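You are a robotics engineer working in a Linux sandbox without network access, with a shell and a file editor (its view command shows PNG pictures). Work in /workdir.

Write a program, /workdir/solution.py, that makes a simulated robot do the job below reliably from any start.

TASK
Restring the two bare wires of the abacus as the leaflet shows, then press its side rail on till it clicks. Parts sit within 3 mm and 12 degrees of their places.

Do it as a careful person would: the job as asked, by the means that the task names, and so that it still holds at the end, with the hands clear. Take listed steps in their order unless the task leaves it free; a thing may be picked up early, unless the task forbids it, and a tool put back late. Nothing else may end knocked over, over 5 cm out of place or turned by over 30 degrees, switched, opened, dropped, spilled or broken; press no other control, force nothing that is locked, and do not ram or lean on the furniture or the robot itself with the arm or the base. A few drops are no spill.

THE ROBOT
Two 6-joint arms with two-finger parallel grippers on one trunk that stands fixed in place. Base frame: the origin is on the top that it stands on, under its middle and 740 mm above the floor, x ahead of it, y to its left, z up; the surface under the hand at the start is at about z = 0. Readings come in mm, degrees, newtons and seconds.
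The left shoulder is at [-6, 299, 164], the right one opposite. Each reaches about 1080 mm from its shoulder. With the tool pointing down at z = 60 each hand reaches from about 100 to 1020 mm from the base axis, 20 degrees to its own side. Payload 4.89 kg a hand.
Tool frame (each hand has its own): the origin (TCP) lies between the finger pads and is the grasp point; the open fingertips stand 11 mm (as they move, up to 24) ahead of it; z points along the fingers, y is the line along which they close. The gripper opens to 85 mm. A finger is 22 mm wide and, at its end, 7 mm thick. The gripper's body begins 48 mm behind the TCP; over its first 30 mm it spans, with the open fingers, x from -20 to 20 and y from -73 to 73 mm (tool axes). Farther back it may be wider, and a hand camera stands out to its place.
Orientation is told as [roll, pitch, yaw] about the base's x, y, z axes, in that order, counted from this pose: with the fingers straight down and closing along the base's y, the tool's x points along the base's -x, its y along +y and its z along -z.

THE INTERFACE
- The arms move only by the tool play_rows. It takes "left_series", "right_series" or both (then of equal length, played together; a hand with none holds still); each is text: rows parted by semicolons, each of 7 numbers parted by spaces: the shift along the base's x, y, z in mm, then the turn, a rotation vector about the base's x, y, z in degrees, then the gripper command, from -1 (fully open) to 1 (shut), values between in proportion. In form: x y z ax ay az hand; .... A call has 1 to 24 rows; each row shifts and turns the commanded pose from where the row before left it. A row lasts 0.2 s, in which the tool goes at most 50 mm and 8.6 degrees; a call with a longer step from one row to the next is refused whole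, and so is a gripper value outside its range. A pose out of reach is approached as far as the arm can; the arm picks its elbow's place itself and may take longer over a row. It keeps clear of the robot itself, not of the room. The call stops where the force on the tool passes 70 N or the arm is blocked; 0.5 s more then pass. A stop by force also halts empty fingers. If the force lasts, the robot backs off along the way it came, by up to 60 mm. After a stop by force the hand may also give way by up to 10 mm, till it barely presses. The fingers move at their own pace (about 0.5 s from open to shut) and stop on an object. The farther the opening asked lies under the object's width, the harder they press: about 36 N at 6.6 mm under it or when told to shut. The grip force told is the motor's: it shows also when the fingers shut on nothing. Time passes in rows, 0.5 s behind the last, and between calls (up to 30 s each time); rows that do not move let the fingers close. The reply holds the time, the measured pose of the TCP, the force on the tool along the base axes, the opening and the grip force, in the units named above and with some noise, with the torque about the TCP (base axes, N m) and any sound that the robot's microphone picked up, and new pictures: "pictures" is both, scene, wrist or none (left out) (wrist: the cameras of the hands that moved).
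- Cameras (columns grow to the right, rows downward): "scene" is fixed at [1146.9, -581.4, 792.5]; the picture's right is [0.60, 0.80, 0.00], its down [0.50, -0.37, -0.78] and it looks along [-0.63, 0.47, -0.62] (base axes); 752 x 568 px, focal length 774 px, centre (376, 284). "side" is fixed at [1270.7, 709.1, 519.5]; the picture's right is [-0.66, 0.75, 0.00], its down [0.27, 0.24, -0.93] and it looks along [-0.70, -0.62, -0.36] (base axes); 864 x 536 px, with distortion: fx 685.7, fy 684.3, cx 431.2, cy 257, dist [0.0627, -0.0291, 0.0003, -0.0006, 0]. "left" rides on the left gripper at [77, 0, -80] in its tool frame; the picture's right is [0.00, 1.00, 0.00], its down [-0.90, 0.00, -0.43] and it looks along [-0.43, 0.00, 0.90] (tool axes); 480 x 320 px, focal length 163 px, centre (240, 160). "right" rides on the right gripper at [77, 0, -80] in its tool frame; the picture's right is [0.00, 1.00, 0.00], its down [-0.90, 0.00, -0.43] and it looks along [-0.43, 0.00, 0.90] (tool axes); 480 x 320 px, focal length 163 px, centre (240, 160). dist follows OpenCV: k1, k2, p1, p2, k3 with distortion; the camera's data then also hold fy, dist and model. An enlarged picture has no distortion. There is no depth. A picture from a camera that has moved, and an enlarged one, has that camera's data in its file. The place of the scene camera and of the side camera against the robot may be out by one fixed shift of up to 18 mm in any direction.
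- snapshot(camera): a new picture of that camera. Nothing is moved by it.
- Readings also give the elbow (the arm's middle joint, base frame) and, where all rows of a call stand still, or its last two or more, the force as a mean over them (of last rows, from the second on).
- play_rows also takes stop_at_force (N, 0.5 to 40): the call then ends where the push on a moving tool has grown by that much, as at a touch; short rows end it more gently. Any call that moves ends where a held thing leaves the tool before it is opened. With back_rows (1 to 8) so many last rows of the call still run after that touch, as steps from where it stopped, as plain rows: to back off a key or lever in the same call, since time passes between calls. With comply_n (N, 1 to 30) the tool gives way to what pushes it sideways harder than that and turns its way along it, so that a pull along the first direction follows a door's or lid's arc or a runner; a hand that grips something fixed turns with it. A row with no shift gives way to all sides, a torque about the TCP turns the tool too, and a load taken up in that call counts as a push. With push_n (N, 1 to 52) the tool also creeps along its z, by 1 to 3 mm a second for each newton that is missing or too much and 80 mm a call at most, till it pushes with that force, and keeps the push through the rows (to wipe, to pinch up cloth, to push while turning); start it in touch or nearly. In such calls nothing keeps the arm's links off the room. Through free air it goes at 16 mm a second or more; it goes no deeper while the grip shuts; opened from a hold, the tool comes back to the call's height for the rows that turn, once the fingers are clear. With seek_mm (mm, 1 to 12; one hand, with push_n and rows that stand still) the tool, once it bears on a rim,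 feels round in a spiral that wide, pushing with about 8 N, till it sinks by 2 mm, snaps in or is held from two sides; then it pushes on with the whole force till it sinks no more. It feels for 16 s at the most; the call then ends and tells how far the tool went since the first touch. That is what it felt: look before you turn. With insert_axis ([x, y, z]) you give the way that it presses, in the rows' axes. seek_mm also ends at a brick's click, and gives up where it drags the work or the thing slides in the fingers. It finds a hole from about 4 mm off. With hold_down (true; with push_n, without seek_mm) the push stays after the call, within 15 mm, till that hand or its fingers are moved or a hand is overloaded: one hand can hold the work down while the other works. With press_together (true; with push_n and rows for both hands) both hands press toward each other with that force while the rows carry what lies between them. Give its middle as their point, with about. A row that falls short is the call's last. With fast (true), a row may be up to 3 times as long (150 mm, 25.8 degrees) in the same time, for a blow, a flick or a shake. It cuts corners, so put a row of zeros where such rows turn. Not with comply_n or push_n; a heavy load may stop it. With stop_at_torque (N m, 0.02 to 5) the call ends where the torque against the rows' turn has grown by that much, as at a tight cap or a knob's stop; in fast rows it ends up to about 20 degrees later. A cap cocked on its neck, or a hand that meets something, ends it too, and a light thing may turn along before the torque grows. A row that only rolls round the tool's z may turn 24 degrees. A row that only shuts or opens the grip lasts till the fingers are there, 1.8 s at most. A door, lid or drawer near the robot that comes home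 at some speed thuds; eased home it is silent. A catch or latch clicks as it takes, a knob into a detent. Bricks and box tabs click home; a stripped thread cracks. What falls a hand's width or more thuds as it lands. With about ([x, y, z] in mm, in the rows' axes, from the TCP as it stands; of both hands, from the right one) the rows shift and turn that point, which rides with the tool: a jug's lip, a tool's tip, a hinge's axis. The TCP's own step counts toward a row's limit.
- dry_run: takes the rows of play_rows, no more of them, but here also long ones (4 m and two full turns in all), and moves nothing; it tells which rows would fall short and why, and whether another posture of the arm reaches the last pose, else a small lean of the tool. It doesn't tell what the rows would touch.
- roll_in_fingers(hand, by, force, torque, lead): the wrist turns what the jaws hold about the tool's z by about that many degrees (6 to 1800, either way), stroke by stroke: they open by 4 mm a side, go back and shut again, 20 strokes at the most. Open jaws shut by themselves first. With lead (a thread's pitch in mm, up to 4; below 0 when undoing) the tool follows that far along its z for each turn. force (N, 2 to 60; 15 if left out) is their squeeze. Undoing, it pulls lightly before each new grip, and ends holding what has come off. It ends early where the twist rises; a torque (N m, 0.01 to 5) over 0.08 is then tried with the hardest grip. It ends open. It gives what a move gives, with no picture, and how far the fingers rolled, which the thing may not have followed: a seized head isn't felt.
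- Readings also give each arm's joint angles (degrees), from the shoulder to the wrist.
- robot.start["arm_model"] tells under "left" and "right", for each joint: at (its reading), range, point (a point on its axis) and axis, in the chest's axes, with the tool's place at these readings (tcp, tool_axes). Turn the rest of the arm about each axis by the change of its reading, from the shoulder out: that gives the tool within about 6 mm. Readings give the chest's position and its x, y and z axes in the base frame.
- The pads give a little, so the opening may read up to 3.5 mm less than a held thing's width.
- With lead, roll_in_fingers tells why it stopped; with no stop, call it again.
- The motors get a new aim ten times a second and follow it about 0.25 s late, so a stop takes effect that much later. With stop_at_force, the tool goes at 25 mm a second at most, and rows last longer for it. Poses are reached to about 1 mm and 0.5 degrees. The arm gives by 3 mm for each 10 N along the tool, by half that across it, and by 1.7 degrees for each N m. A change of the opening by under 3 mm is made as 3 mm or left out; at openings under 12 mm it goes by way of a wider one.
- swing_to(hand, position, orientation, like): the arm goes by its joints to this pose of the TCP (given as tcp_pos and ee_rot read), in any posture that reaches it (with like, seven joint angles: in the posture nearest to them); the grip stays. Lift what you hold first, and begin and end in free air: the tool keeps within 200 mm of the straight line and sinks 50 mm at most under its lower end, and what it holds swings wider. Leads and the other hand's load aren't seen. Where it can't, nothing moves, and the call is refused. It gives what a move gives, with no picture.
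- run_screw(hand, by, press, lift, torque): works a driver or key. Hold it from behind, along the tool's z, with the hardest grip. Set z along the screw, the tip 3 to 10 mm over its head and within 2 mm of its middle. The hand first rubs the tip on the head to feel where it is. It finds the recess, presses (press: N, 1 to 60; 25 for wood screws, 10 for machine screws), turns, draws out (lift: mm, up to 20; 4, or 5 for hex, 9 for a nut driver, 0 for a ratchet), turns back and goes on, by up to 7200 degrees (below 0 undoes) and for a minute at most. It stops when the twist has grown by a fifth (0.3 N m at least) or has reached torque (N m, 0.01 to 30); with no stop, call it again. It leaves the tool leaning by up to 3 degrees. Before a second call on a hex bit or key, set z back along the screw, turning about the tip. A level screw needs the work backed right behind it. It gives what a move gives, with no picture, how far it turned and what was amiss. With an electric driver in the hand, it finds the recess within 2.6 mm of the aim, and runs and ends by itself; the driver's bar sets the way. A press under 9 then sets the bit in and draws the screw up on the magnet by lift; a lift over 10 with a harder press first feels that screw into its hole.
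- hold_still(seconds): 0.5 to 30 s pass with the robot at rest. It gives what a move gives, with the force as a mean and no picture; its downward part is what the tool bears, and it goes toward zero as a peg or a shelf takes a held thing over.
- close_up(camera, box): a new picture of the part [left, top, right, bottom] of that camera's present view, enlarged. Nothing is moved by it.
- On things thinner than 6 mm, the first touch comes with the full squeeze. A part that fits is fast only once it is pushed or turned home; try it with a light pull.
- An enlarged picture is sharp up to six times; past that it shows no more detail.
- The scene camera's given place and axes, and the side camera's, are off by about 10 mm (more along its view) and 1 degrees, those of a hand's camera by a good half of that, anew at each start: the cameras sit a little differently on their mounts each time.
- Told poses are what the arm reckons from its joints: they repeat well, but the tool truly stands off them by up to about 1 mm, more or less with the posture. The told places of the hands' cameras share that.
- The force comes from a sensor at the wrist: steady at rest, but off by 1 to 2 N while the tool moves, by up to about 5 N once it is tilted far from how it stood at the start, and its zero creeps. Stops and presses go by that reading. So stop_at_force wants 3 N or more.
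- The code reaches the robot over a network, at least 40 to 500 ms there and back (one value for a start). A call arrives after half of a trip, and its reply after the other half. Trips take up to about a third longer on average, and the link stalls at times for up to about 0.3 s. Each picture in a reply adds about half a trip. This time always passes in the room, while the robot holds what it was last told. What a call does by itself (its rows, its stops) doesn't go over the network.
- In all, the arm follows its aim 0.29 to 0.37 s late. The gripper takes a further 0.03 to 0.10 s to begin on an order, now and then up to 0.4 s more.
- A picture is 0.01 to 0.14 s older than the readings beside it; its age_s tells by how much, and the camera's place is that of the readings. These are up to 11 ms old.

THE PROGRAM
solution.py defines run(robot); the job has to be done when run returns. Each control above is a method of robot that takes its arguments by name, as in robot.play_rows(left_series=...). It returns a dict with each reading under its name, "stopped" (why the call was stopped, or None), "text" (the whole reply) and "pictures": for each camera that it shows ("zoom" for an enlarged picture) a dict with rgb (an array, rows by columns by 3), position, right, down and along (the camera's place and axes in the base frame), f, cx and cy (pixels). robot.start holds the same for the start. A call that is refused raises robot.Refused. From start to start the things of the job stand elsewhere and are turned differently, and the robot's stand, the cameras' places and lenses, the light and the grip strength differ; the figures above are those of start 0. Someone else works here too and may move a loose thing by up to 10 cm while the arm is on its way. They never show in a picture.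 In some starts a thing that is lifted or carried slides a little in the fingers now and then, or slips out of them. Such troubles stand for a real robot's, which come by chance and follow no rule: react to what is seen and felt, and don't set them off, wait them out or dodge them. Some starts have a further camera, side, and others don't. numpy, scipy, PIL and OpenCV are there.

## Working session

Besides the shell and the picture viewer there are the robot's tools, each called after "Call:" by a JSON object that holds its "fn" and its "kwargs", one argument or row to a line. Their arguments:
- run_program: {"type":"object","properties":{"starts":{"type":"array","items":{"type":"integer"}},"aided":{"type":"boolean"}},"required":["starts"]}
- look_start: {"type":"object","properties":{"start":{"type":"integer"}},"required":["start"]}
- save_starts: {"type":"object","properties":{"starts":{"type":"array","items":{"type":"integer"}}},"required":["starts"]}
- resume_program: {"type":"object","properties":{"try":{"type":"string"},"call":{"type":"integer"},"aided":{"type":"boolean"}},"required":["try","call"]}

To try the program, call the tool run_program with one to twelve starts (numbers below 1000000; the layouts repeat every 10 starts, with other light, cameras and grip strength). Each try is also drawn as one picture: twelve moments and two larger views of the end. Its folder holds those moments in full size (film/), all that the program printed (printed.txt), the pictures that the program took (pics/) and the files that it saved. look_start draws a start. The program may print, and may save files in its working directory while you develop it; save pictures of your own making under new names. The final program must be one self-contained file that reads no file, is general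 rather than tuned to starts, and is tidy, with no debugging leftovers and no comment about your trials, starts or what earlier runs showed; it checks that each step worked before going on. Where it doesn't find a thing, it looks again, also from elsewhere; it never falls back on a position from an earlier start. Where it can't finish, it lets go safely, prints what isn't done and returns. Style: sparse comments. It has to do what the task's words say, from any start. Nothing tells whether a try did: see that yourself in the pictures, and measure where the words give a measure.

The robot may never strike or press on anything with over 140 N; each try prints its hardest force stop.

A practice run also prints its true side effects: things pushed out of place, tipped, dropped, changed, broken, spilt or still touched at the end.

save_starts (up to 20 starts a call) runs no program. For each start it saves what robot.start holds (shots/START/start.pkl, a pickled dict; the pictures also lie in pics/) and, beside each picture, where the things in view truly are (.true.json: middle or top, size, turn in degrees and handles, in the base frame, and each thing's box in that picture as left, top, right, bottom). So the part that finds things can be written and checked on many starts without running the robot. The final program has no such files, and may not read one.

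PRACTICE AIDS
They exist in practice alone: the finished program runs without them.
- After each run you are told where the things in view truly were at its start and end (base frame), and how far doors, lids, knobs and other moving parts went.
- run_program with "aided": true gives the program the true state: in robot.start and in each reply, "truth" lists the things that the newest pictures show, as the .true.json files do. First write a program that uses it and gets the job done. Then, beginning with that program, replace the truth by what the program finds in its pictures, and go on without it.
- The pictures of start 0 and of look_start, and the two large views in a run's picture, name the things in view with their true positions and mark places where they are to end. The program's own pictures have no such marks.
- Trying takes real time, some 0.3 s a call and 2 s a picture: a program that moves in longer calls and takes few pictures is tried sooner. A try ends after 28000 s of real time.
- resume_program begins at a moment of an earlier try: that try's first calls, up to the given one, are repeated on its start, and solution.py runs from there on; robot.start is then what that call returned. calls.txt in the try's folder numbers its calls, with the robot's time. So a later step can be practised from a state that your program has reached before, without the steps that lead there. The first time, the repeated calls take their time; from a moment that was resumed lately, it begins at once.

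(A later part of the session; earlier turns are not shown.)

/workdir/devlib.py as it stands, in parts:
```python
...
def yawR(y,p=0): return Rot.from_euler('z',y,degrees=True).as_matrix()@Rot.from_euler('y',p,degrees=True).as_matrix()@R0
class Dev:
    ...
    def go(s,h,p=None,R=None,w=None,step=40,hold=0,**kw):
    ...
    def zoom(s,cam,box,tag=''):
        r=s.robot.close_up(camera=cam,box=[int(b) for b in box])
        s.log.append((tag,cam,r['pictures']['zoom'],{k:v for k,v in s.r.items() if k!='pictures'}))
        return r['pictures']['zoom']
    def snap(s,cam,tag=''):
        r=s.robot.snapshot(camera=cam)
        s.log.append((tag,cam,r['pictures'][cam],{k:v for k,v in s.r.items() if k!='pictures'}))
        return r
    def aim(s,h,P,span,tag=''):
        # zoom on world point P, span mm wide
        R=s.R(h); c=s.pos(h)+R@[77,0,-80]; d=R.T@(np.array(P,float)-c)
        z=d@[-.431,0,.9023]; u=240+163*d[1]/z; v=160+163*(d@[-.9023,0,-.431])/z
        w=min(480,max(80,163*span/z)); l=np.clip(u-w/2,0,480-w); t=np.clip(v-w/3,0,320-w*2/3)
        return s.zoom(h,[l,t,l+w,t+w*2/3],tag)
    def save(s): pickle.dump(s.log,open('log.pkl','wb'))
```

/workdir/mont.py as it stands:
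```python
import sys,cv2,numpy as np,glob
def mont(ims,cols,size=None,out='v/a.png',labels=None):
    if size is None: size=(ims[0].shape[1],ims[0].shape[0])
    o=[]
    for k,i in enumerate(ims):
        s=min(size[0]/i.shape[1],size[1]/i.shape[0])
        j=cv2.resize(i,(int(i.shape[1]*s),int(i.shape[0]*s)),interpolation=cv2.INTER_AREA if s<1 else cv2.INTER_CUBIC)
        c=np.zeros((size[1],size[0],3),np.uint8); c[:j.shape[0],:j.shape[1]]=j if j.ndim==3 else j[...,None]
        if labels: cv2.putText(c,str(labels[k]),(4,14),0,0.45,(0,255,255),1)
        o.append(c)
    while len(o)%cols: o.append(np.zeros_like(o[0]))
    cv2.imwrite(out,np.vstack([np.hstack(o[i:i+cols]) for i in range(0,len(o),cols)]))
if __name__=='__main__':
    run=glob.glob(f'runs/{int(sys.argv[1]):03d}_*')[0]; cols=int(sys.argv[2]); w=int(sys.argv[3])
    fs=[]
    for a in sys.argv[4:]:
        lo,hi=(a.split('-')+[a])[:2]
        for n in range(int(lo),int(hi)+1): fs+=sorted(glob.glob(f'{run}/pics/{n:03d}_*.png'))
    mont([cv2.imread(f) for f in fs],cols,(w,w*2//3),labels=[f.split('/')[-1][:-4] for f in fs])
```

```bash
cd /workdir; python3 mont.py 4 4 420 5-8 10-13 16-19 32-35; cp v/a.png v/b.png; python3 mont.py 4 4 420 56 59 69 74 83 97 102 123
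```

```text
(no output)
```

View /workdir/v/b.png

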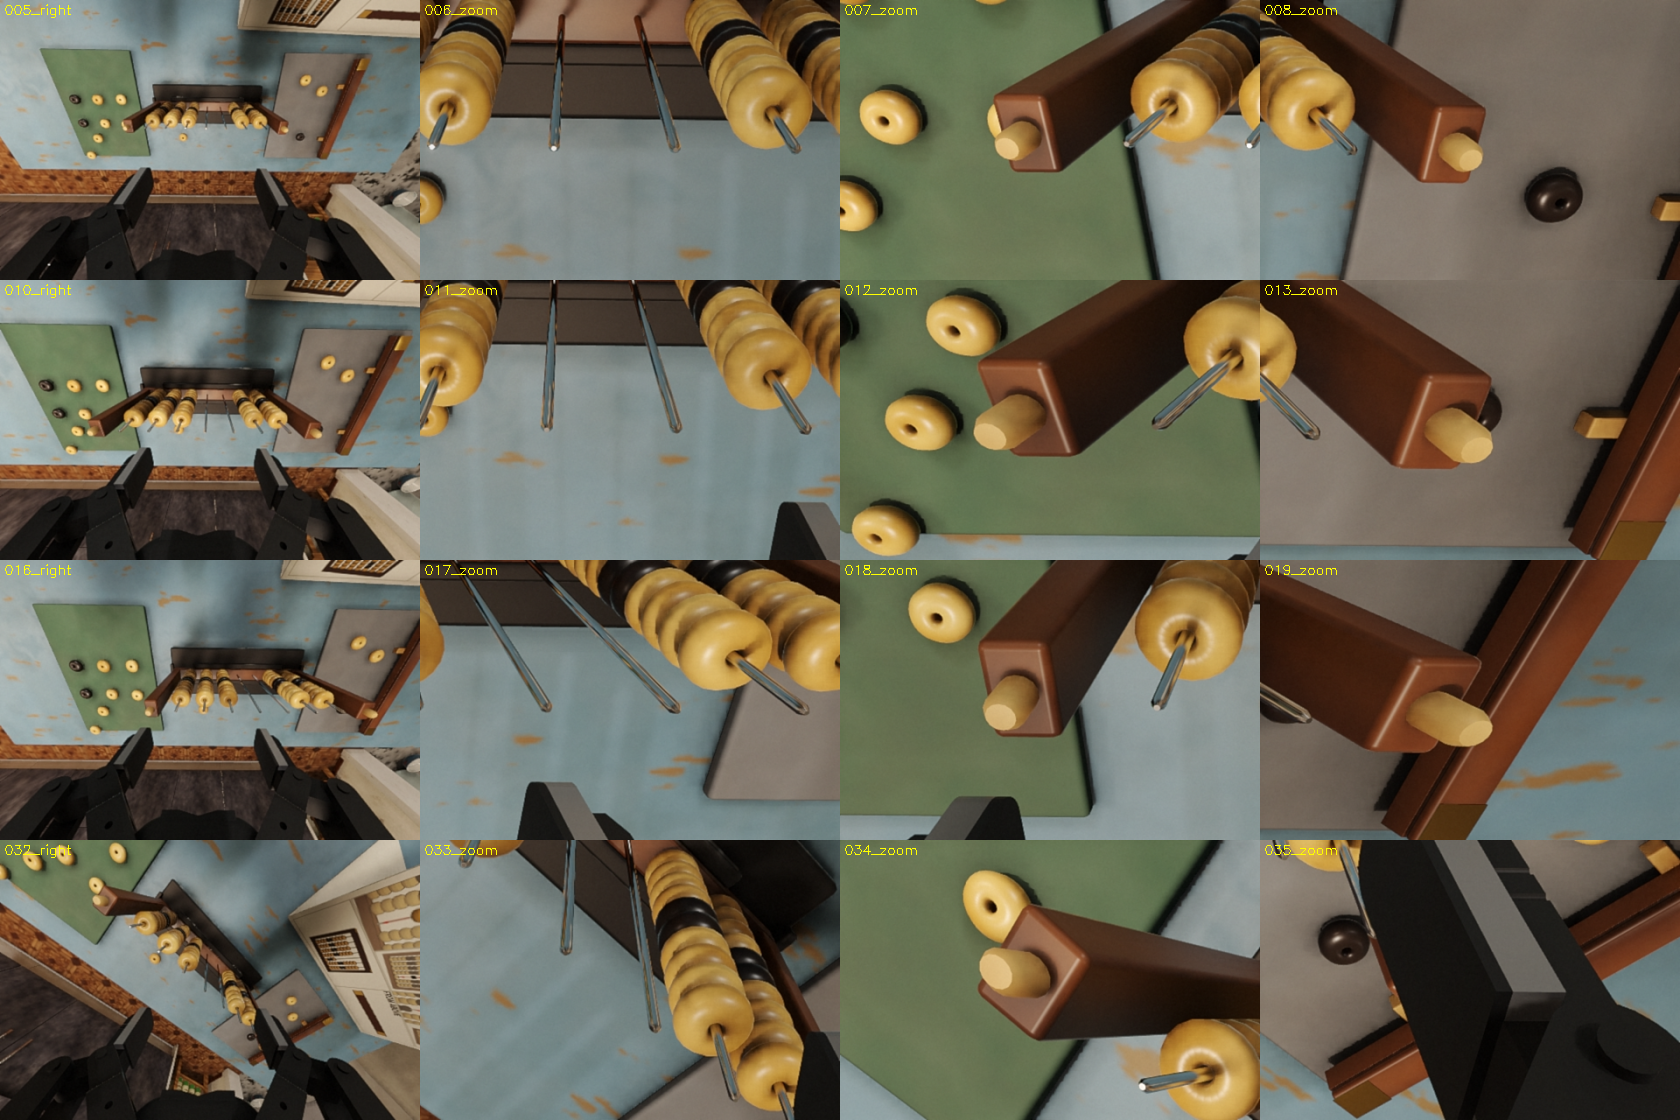

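View /workdir/v/a.png

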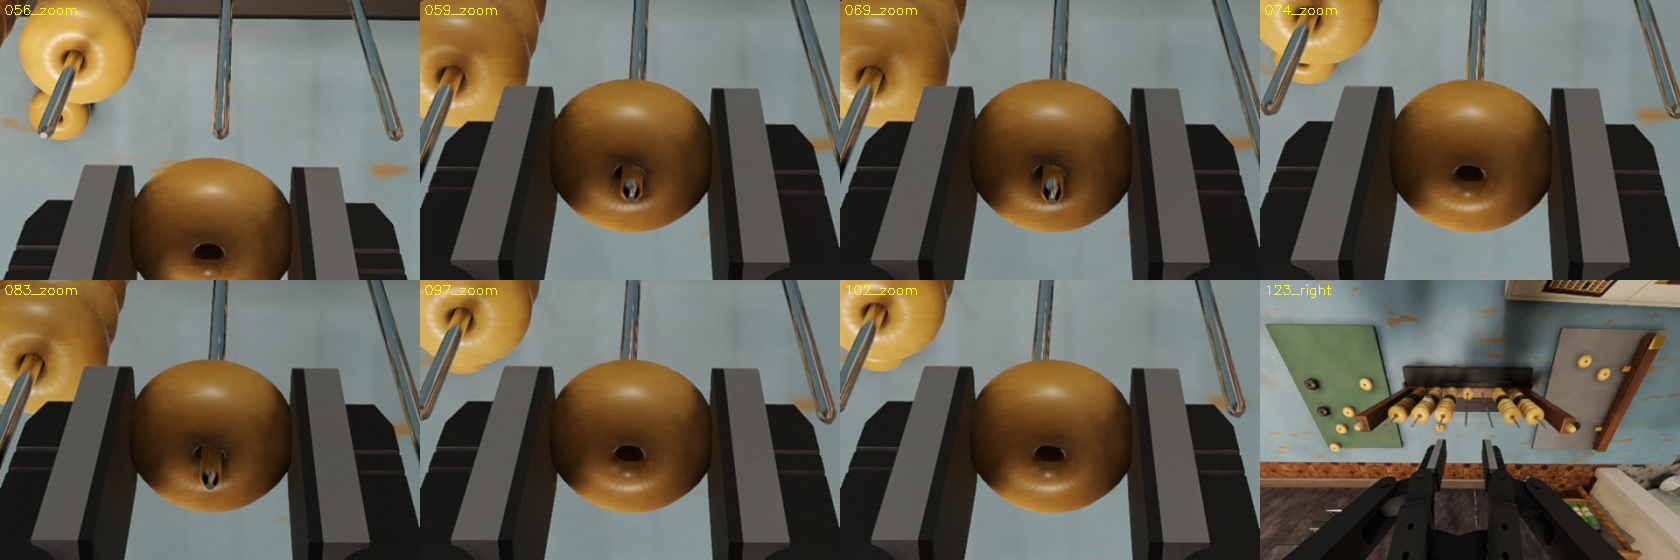

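```bash
cd /workdir
cat devlib.py > solution.py; cat >> solution.py <<'E'
def run(robot):
    d=Dev(robot); h='left'
    d.go(h,[525,419,400]); d.go(h,[525,419,200],yawR(0),w=45)
    d.snap(h,'rail')
    d.aim(h,[405,419,33],60,'end'); d.aim(h,[645,419,33],60,'end')
    d.go(h,[515,419,80]); d.snap(h,'rail')
    d.go(h,[515,419,42],hold=1)
    d.go(h,w=0,hold=3); d.snap(h,'held')
    d.go(h,[515,419,260]); d.snap(h,'held')
    d.zoom(h,[170,0,310,93],'held')
    d.go(h,[560,350,300],yawR(90))
    d.go(h,None,Rot.from_euler('y',-70,degrees=True).as_matrix()@yawR(90))
    d.zoom('side',[380,0,680,200]); d.snap('side'); d.snap('scene')
    d.go(h,None,yawR(90))
    d.go(h,[505,70,240]); 
    d.go(h,[505,70,210],hold=1); d.snap(h,'over')
    d.zoom('side',[380,170,550,280])
    d.go(h,[505,70,180],stop_at_force=4,step=3)
    d.zoom('side',[380,170,550,280])
    for f in (10,20,30,45):
        d.go(h,push_n=f,hold=6)
    d.zoom('side',[380,170,550,280])
    d.go(h,w=40,hold=3)
    d.go(h,[505,70,280]); d.snap(h,'done')
    d.zoom('side',[380,170,550,280])
    d.save()
E
```

```text
(no output)
```

Call:
{"fn": "run_program", "kwargs": {
  "starts": [0],
  "aided": true
}}

```text
start 0: the program ran to its end; ended at 37 s after 34 calls; force stops 0; side effects: none; picture: runs/005_start0/film.png
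truly, at the start (base frame, mm): light abacus bead middle [493.0, -136.0, 16.0], turned 90.0 degrees; light abacus bead middle [559.0, -138.0, 16.0], turned 90.0 degrees; light abacus bead middle [466.0, 360.0, 16.0], turned 53.0 degrees; light abacus bead middle [657.0, -265.0, 16.0], turned 150.0 degrees; dark abacus bead middle [494.0, -251.0, 16.0], turned 90.0 degrees; dark abacus bead middle [553.0, 284.0, 16.0], turned 90.0 degrees; light abacus bead middle [557.0, -194.0, 16.0], turned 90.0 degrees; light abacus bead middle [599.0, 11.0, 6.0], turned -5.0 degrees; light abacus bead middle [532.0, 240.0, 6.0], turned 113.0 degrees; light abacus bead middle [494.0, -194.0, 16.0], turned 90.0 degrees; light abacus bead middle [601.0, -228.0, 16.0], turned -33.0 degrees; dark abacus bead middle [589.0, 343.0, 16.0], turned 90.0 degrees; dark abacus bead middle [556.0, -253.0, 16.0], turned 90.0 degrees; light abacus bead middle [442.0, 312.0, 16.0], turned -67.0 degrees; abacus side rail middle [525.0, 419.0, 26.0], turned -180.0 degrees; open abacus frame middle [505.0, 80.0, 100.0], turned 90.0 degrees
truly, at the end (base frame, mm): light abacus bead middle [493.0, -136.0, 16.0], turned 90.0 degrees; light abacus bead middle [559.0, -138.0, 16.0], turned 90.0 degrees; light abacus bead middle [466.0, 360.0, 16.0], turned 53.0 degrees; light abacus bead middle [657.0, -265.0, 16.0], turned 150.0 degrees; dark abacus bead middle [494.0, -251.0, 16.0], turned 90.0 degrees; dark abacus bead middle [553.0, 284.0, 16.0], turned 90.0 degrees; light abacus bead middle [557.0, -194.0, 16.0], turned 90.0 degrees; light abacus bead middle [599.0, 11.0, 6.0], turned -5.0 degrees; light abacus bead middle [532.0, 240.0, 6.0], turned 113.0 degrees; light abacus bead middle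 [494.0, -194.0, 16.0], turned 90.0 degrees; light abacus bead middle [601.0, -228.0, 16.0], turned -33.0 degrees; dark abacus bead middle [589.0, 343.0, 16.0], turned 90.0 degrees; dark abacus bead middle [556.0, -253.0, 16.0], turned 90.0 degrees; light abacus bead middle [442.0, 312.0, 16.0], turned -67.0 degrees; abacus side rail middle [505.0, 80.0, 182.0], turned -90.0 degrees; open abacus frame middle [505.0, 80.0, 100.0], turned 90.0 degrees
truly, parts that move: noodle machine crank turns from 0 (shut) to 360 (open) degrees: 0 at the start, 0 to 0 on the way, 0 at the end
  t2.7 l [525.2, 419.6, 400.2] [-0.2, 0.0, 0.0] F [-1.3, -0.5, 0.1] M [0.06, -0.19, 0.01] w 85.2 0.0  []
  t4.6 l [525.1, 418.2, 199.4] [0.1, 0.0, 0.0] F [-0.3, 0.1, 0.3] M [-0.01, -0.03, 0.03] w 45.2 0.1  []
  t6.2 l [514.7, 419.2, 80.5] [0.2, 0.0, 0.0] F [-1.1, -0.8, 0.1] M [0.14, -0.15, 0.02] w 45.2 0.0  []
  t7.4 l [514.7, 419.2, 41.2] [0.2, 0.0, 0.0] F [-0.7, -0.9, 0.4] M [0.13, -0.09, 0.02] w 45.2 0.0  []
  t9.1 l [514.7, 419.2, 41.4] [0.1, -0.1, 0.0] F [-0.8, -0.4, 0.7] M [0.05, -0.1, 0.01] w 22.0 36.4  []
  t11.1 l [515.6, 419.3, 260.3] [0.2, 0.0, 0.0] F [-0.9, 0.2, -0.9] M [-0.02, -0.12, 0.01] w 22.0 36.1  []
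  t14.4 l [560.0, 349.5, 299.5] [-0.1, 0.1, 90.0] F [-0.6, 0.2, -0.9] M [-0.01, -0.09, -0.02] w 22.0 35.7  []
  t16.9 l [559.3, 349.3, 299.5] [-69.8, 0.1, 90.1] F [-1.9, 1.1, -1.5] M [-0.16, -0.21, -0.08] w 22.0 35.3  []
  t19.7 l [559.8, 349.7, 300.0] [-0.2, -0.1, 89.9] F [-0.7, 0.1, -0.8] M [0.0, -0.09, 0.0] w 22.0 36.0  []
  t21.9 l [505.7, 69.0, 239.5] [-0.3, -0.1, 90.0] F [-0.4, 0.7, -0.6] M [-0.11, -0.06, 0.0] w 22.0 35.5  []
  t23.0 l [504.9, 71.1, 210.4] [-0.3, -0.1, 90.0] F [-0.9, 0.0, -0.3] M [0.0, -0.11, 0.01] w 22.0 35.7  []
  t25.1 l [505.1, 70.2, 199.0] [-0.1, 0.0, 90.0] F [-0.9, -0.3, 1.1] M [0.01, -0.06, 0.03] w 22.0 35.5 stopped in row 6 (left hand): the force  []
  t27.3 l [505.4, 70.0, 198.4] [0.0, 0.0, 90.0] F [-1.7, -0.1, 9.6] M [0.09, 0.06, 0.04] w 22.0 35.5  []
  t29.4 l [505.7, 70.1, 197.4] [-0.3, -0.1, 90.0] F [-2.4, -1.2, 18.2] M [0.19, 0.03, 0.03] w 22.0 35.9  ['heard: snap']
  t31.5 l [505.6, 70.0, 192.0] [-0.5, 0.0, 90.0] F [-2.7, 0.7, 26.7] M [0.01, 0.09, 0.02] w 22.0 35.4  []
  t33.5 l [505.5, 71.2, 157.8] [-0.4, -0.3, 90.0] F [-1.9, 3.5, 15.0] M [0.21, -0.06, 0.07] w 20.8 28.5  []
  t35.8 l [505.4, 71.2, 157.8] [-0.4, -0.3, 90.0] F [-0.8, 0.0, -0.3] M [0.03, -0.11, 0.04] w 39.5 0.0  []
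  t37.2 l [504.4, 69.3, 273.3] [-0.2, 0.1, 90.0] F [-0.4, 0.0, -0.9] M [-0.02, -0.06, -0.02] w 39.5 0.1  []
```

```bash
cd /workdir; cat runs/005_start0/printed.txt | cut -c1-300 | head -12; python3 mont.py 5 4 440 1-99
```

```text
  t2.7 l [525.2, 419.6, 400.2] [-0.2, 0.0, 0.0] F [-1.3, -0.5, 0.1] M [0.06, -0.19, 0.01] w 85.2 0.0  []
  t4.6 l [525.1, 418.2, 199.4] [0.1, 0.0, 0.0] F [-0.3, 0.1, 0.3] M [-0.01, -0.03, 0.03] w 45.2 0.1  []
  t6.2 l [514.7, 419.2, 80.5] [0.2, 0.0, 0.0] F [-1.1, -0.8, 0.1] M [0.14, -0.15, 0.02] w 45.2 0.0  []
  t7.4 l [514.7, 419.2, 41.2] [0.2, 0.0, 0.0] F [-0.7, -0.9, 0.4] M [0.13, -0.09, 0.02] w 45.2 0.0  []
  t9.1 l [514.7, 419.2, 41.4] [0.1, -0.1, 0.0] F [-0.8, -0.4, 0.7] M [0.05, -0.1, 0.01] w 22.0 36.4  []
  t11.1 l [515.6, 419.3, 260.3] [0.2, 0.0, 0.0] F [-0.9, 0.2, -0.9] M [-0.02, -0.12, 0.01] w 22.0 36.1  []
  t14.4 l [560.0, 349.5, 299.5] [-0.1, 0.1, 90.0] F [-0.6, 0.2, -0.9] M [-0.01, -0.09, -0.02] w 22.0 35.7  []
  t16.9 l [559.3, 349.3, 299.5] [-69.8, 0.1, 90.1] F [-1.9, 1.1, -1.5] M [-0.16, -0.21, -0.08] w 22.0 35.3  []
  t19.7 l [559.8, 349.7, 300.0] [-0.2, -0.1, 89.9] F [-0.7, 0.1, -0.8] M [0.0, -0.09, 0.0] w 22.0 36.0  []
  t21.9 l [505.7, 69.0, 239.5] [-0.3, -0.1, 90.0] F [-0.4, 0.7, -0.6] M [-0.11, -0.06, 0.0] w 22.0 35.5  []
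  t23.0 l [504.9, 71.1, 210.4] [-0.3, -0.1, 90.0] F [-0.9, 0.0, -0.3] M [0.0, -0.11, 0.01] w 22.0 35.7  []
  t25.1 l [505.1, 70.2, 199.0] [-0.1, 0.0, 90.0] F [-0.9, -0.3, 1.1] M [0.01, -0.06, 0.03] w 22.0 35.5 stopped in row 6 (left hand): the force  []
```

View /workdir/v/a.png

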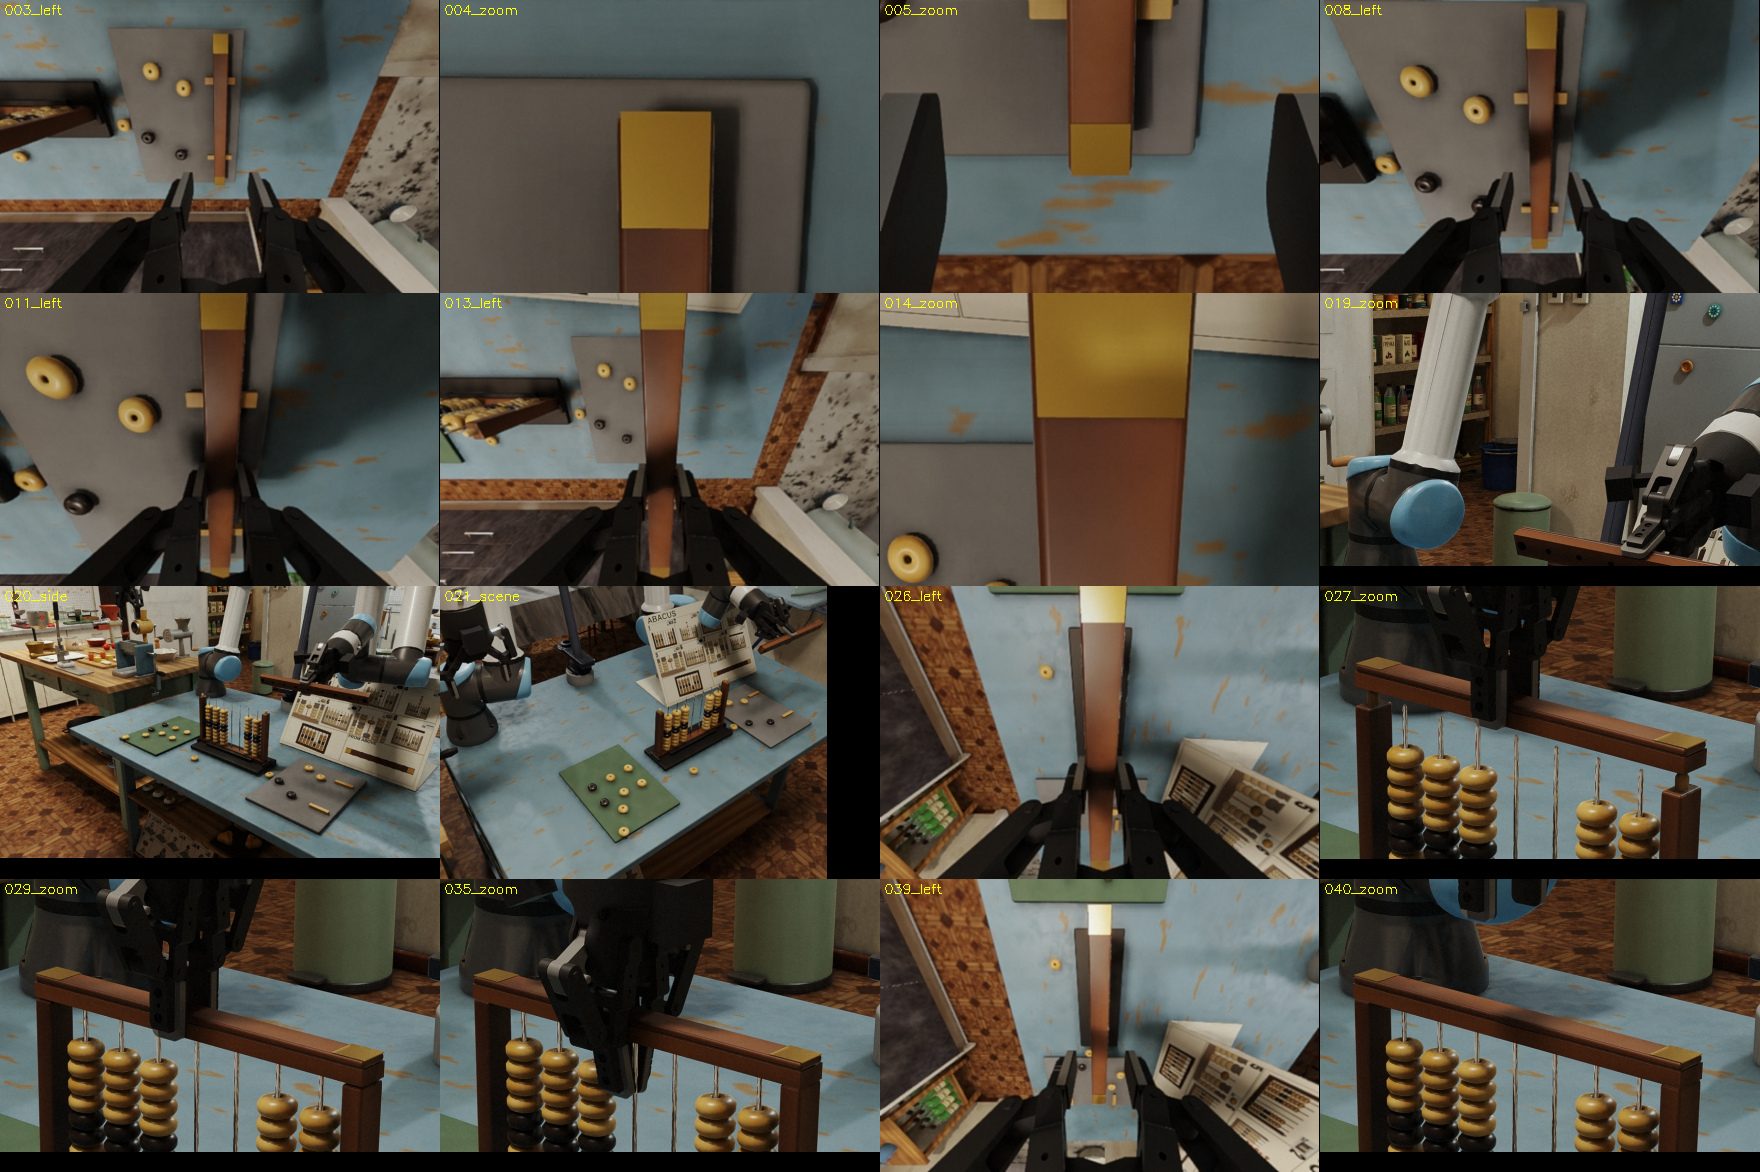

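```bash
cd /workdir
cat devlib.py > solution.py; cat >> solution.py <<'E'
def run(robot):
    d=Dev(robot)
    d.show=lambda h: None
    T={}
    def note(r):
        for t in r.get('truth') or []:
            T[(t['name'],tuple(round(c/8) for c in t['centre'][:2]))]=t
    print(type(robot.start['truth']), str(robot.start['truth'])[:100])
    note(robot.start)
    park={'left':[430,600,380],'right':[430,-600,380]}
    d.go('right',park['right']); d.go('left',park['left'])
    note(d.snap('scene','scene'))
    for h,ys in (('left',(450,150)),('right',(-430,-130))):
        for y in ys:
            d.go(h,[530,y,330],yawR(0),hold=1)
            note(d.snap(h,'survey'))
            d.zoom(h,[0,0,292,195],'surveyz'); d.zoom(h,[188,0,480,195],'surveyz')
        d.go(h,park[h])
    fr=[t for t in T.values() if 'frame' in t['name']]
    rail=[t for t in T.values() if 'rail' in t['name']][0]
    beads=[t for t in T.values() if 'bead' in t['name']]
    fy=fr[0]['centre'][1] if fr else -120
    for h in ('right','left'):
        sg=1 if h=='left' else -1
        for p,R in [([520,fy+sg*200,250],yawR(0)),([520,fy+sg*200,250],yawR(45)),([520,fy+sg*200,250],yawR(-45)),([560,fy+sg*200,250],yawR(0,-20)),([520,fy+sg*140,250],yawR(0,15))]:
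            d.go(h,p,R,hold=1); d.snap(h,'cal')
        for dy in (-45,0,45):
            d.go(h,[505,fy+15+dy,230],yawR(0),hold=1)
            d.aim(h,[505,fy+15,170],110,'wires')
            if dy: d.aim(h,[505,fy+dy*1.6,170],110,'wires')
        mine=[b for b in beads if (b['centre'][1]>fy)==(h=='left')]
        if h=='right': mine=sorted(mine,key=lambda b:(b['centre'][2]>12 and 'light' in b['name']))[:3]
        for b in mine:
            c=np.array(b['centre'])
            for o in ([77,0,0],[0,sg*45,0]):
                d.go(h,[min(c[0]+o[0],760),c[1]+o[1],230],hold=1)
                d.aim(h,c,120,('bead',b))
        if h=='left':
            c=np.array(rail['centre']); a=np.radians(rail['yaw']); u=np.array([np.cos(a),np.sin(a),0])
            for o in ([60,-50,0],[60,50,0]):
                d.go(h,[c[0]+o[0],c[1]+o[1],250],hold=1)
                d.aim(h,c,330,('rail',rail))
                for s in (-1,1): d.aim(h,c+s*110*u,100,('railend',rail))
        d.go(h,park[h])
    d.log.append(('truth',list(T.values()),None,None))
    d.save()
E
```

```text
(no output)
```

Call:
{"fn": "run_program", "kwargs": {
  "starts": [23,24,28],
  "aided": true
}}

```text
start 23: the program ran to its end; ended at 130 s after 99 calls; force stops 0; side effects: none; picture: runs/006_start23/film.png
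truly, at the start (base frame, mm): light abacus bead middle [493.0, -336.0, 16.0], turned 90.0 degrees; light abacus bead middle [559.0, -338.0, 16.0], turned 90.0 degrees; light abacus bead middle [485.0, 172.0, 16.0], turned -99.0 degrees; light abacus bead middle [440.0, -541.0, 6.0], turned 65.0 degrees; dark abacus bead middle [494.0, -452.0, 16.0], turned 90.0 degrees; dark abacus bead middle [599.0, 56.0, 16.0], turned -89.0 degrees; light abacus bead middle [557.0, -394.0, 16.0], turned 90.0 degrees; light abacus bead middle [619.0, -199.0, 6.0], turned -51.0 degrees; light abacus bead middle [486.0, 85.0, 16.0], turned 90.0 degrees; light abacus bead middle [494.0, -394.0, 16.0], turned 90.0 degrees; light abacus bead middle [624.0, -395.0, 16.0], turned 90.0 degrees; dark abacus bead middle [610.0, 102.0, 16.0], turned 132.0 degrees; dark abacus bead middle [556.0, -453.0, 16.0], turned 90.0 degrees; light abacus bead middle [677.0, 154.0, 11.0], turned -84.0 degrees; abacus side rail middle [544.0, 303.0, 12.0], turned 163.0 degrees; open abacus frame middle [505.0, -120.0, 100.0], turned 90.0 degrees
truly, at the end (base frame, mm): light abacus bead middle [493.0, -336.0, 16.0], turned 90.0 degrees; light abacus bead middle [559.0, -338.0, 16.0], turned 90.0 degrees; light abacus bead middle [485.0, 172.0, 16.0], turned -99.0 degrees; light abacus bead middle [440.0, -541.0, 6.0], turned 65.0 degrees; dark abacus bead middle [494.0, -452.0, 16.0], turned 90.0 degrees; dark abacus bead middle [599.0, 56.0, 16.0], turned -89.0 degrees; light abacus bead middle [557.0, -394.0, 16.0], turned 90.0 degrees; light abacus bead middle [619.0, -199.0, 6.0], turned -51.0 degrees; light abacus bead middle [486.0, 85.0, 16.0], turned 90.0 degrees; light abacus bead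 middle [494.0, -394.0, 16.0], turned 90.0 degrees; light abacus bead middle [624.0, -395.0, 16.0], turned 90.0 degrees; dark abacus bead middle [610.0, 102.0, 16.0], turned 132.0 degrees; dark abacus bead middle [556.0, -453.0, 16.0], turned 90.0 degrees; light abacus bead middle [677.0, 154.0, 11.0], turned -84.0 degrees; abacus side rail middle [544.0, 303.0, 12.0], turned 163.0 degrees; noodle machine crank middle [276.0, -844.0, 187.0], turned to 0.0 degrees (shut 0.0, open 360.0)
truly, parts that move: noodle machine crank turns from 0 (shut) to 360 (open) degrees: 0 at the start, 0 to 0 on the way, 0 at the end
<class 'list'> [{'name': 'light abacus bead', 'centre': [493.0, -336.0, 16.0], 'size': [24.0, 24.0, 12.0], 'yaw': 9

start 24: the program ran to its end; ended at 101 s after 99 calls; force stops 0; side effects: none; picture: runs/006_start24/film.png
truly, at the start (base frame, mm): light abacus bead middle [493.0, -336.0, 16.0], turned 90.0 degrees; light abacus bead middle [559.0, -338.0, 16.0], turned 90.0 degrees; light abacus bead middle [504.0, 122.0, 16.0], turned 155.0 degrees; light abacus bead middle [417.0, -522.0, 6.0], turned -131.0 degrees; dark abacus bead middle [472.0, -452.0, 16.0], turned 61.0 degrees; dark abacus bead middle [592.0, 60.0, 6.0], turned 107.0 degrees; light abacus bead middle [557.0, -394.0, 16.0], turned 90.0 degrees; light abacus bead middle [425.0, -186.0, 6.0], turned 152.0 degrees; light abacus bead middle [547.0, 69.0, 11.0], turned -56.0 degrees; light abacus bead middle [494.0, -394.0, 16.0], turned 90.0 degrees; light abacus bead middle [624.0, -395.0, 16.0], turned 90.0 degrees; dark abacus bead middle [596.0, 159.0, 16.0], turned 86.0 degrees; dark abacus bead middle [556.0, -453.0, 16.0], turned 90.0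 degrees; light abacus bead middle [680.0, -47.0, 6.0], turned 149.0 degrees; abacus side rail middle [630.0, 291.0, 16.0], turned 138.0 degrees; open abacus frame middle [505.0, -120.0, 100.0], turned 90.0 degrees
truly, at the end (base frame, mm): light abacus bead middle [493.0, -336.0, 16.0], turned 90.0 degrees; light abacus bead middle [559.0, -338.0, 16.0], turned 90.0 degrees; light abacus bead middle [504.0, 122.0, 16.0], turned 155.0 degrees; light abacus bead middle [417.0, -522.0, 6.0], turned -131.0 degrees; dark abacus bead middle [472.0, -452.0, 16.0], turned 61.0 degrees; dark abacus bead middle [592.0, 60.0, 6.0], turned 107.0 degrees; light abacus bead middle [557.0, -394.0, 16.0], turned 90.0 degrees; light abacus bead middle [425.0, -186.0, 6.0], turned 152.0 degrees; light abacus bead middle [547.0, 69.0, 11.0], turned -56.0 degrees; light abacus bead middle [494.0, -394.0, 16.0], turned 90.0 degrees; light abacus bead middle [624.0, -395.0, 16.0], turned 90.0 degrees; dark abacus bead middle [596.0, 159.0, 16.0], turned 86.0 degrees; dark abacus bead middle [556.0, -453.0, 16.0], turned 90.0 degrees; light abacus bead middle [680.0, -47.0, 6.0], turned 149.0 degrees; abacus side rail middle [630.0, 291.0, 16.0], turned 138.0 degrees; noodle machine crank middle [276.0, -844.0, 187.0], turned to 0.0 degrees (shut 0.0, open 360.0)
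truly, parts that move: noodle machine crank turns from 0 (shut) to 360 (open) degrees: 0 at the start, 0 to 0 on the way, 0 at the end
<class 'list'> [{'name': 'light abacus bead', 'centre': [493.0, -336.0, 16.0], 'size': [24.0, 24.0, 12.0], 'yaw': 9

start 28: the program ran to its end; ended at 101 s after 99 calls; force stops 0; side effects: none; picture: runs/006_start28/film.png
truly, at the start (base frame, mm): light abacus bead middle [493.0, -86.0, 16.0], turned 90.0 degrees; light abacus bead middle [559.0, -88.0, 16.0], turned 90.0 degrees; light abacus bead middle [514.0, 411.0, 16.0], turned -100.0 degrees; light abacus bead middle [391.0, -281.0, 6.0], turned -22.0 degrees; dark abacus bead middle [474.0, -187.0, 16.0], turned 34.0 degrees; dark abacus bead middle [590.0, 329.0, 16.0], turned -81.0 degrees; light abacus bead middle [557.0, -144.0, 16.0], turned 90.0 degrees; light abacus bead middle [664.0, 2.0, 6.0], turned 123.0 degrees; light abacus bead middle [486.0, 335.0, 16.0], turned 90.0 degrees; light abacus bead middle [494.0, -144.0, 16.0], turned 90.0 degrees; light abacus bead middle [624.0, -145.0, 16.0], turned 90.0 degrees; dark abacus bead middle [589.0, 393.0, 16.0], turned 90.0 degrees; dark abacus bead middle [556.0, -203.0, 16.0], turned 90.0 degrees; light abacus bead middle [674.0, 425.0, 10.0], turned 110.0 degrees; abacus side rail middle [583.0, 547.0, 8.0], turned -177.0 degrees; open abacus frame middle [505.0, 130.0, 100.0], turned 90.0 degrees
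truly, at the end (base frame, mm): light abacus bead middle [493.0, -86.0, 16.0], turned 90.0 degrees; light abacus bead middle [559.0, -88.0, 16.0], turned 90.0 degrees; light abacus bead middle [514.0, 411.0, 16.0], turned -100.0 degrees; light abacus bead middle [391.0, -281.0, 6.0], turned -22.0 degrees; dark abacus bead middle [474.0, -187.0, 16.0], turned 34.0 degrees; dark abacus bead middle [590.0, 329.0, 16.0], turned -81.0 degrees; light abacus bead middle [557.0, -144.0, 16.0], turned 90.0 degrees; light abacus bead middle [664.0, 2.0, 6.0], turned 123.0 degrees; light abacus bead middle [486.0, 335.0, 16.0], turned 90.0 degrees; light abacus bead middle [494.0, -144.0, 16.0], turned 90.0 degrees; light abacus bead middle [624.0, -145.0, 16.0], turned 90.0 degrees; dark abacus bead middle [589.0, 393.0, 16.0], turned 90.0 degrees; dark abacus bead middle [556.0, -203.0, 16.0], turned 90.0 degrees; light abacus bead middle [674.0, 425.0, 10.0], turned 110.0 degrees; abacus side rail middle [583.0, 547.0, 8.0], turned -177.0 degrees; noodle machine crank middle [276.0, -594.0, 187.0], turned to 0.0 degrees (shut 0.0, open 360.0)
truly, parts that move: noodle machine crank turns from 0 (shut) to 360 (open) degrees: 0 at the start, 0 to 0 on the way, 0 at the end
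<class 'list'> [{'name': 'light abacus bead', 'centre': [493.0, -86.0, 16.0], 'size': [24.0, 24.0, 12.0], 'yaw': 90
```

```bash
cd /workdir; ls runs; du -sh runs; df -h . | tail -1
```

```text
002_start0
003_start0
004_start0
005_start0
006_start23
006_start24
006_start28
232M	runs
/dev/vda        252G  1.7G   80G   3% /
```

```bash
cd /workdir; cat > data.py <<'E'
import pickle,glob,numpy as np,cv2
from mont import mont
def load(start,run='*'):
    f=sorted(glob.glob(f'runs/{run}_start{start}/log.pkl'))[-1]
    return pickle.load(open(f,'rb'))
def tag(e): return e[0] if isinstance(e[0],str) else e[0][0]
def bgr(e): return e[2]['rgb'][...,::-1].copy()
E
python3 - <<'E'
from data import *
ims=[]
for s in (23,24,28):
    L=load(s)
    ims+=[bgr(e) for e in L if tag(e)=='survey']
mont(ims,4,out='v/a.png')
ims=[];lab=[]
for s in (23,24,28):
    L=load(s)
    for e in L:
        if tag(e)=='bead' and (e[0][1]['tilt'] or ('dark' in e[0][1]['name'] and s!=28)): ims.append(bgr(e)); lab.append(str(s)+str(e[0][1]['centre']))
mont(ims,4,(400,267),out='v/b.png',labels=lab)
E
```

```text
(no output)
```

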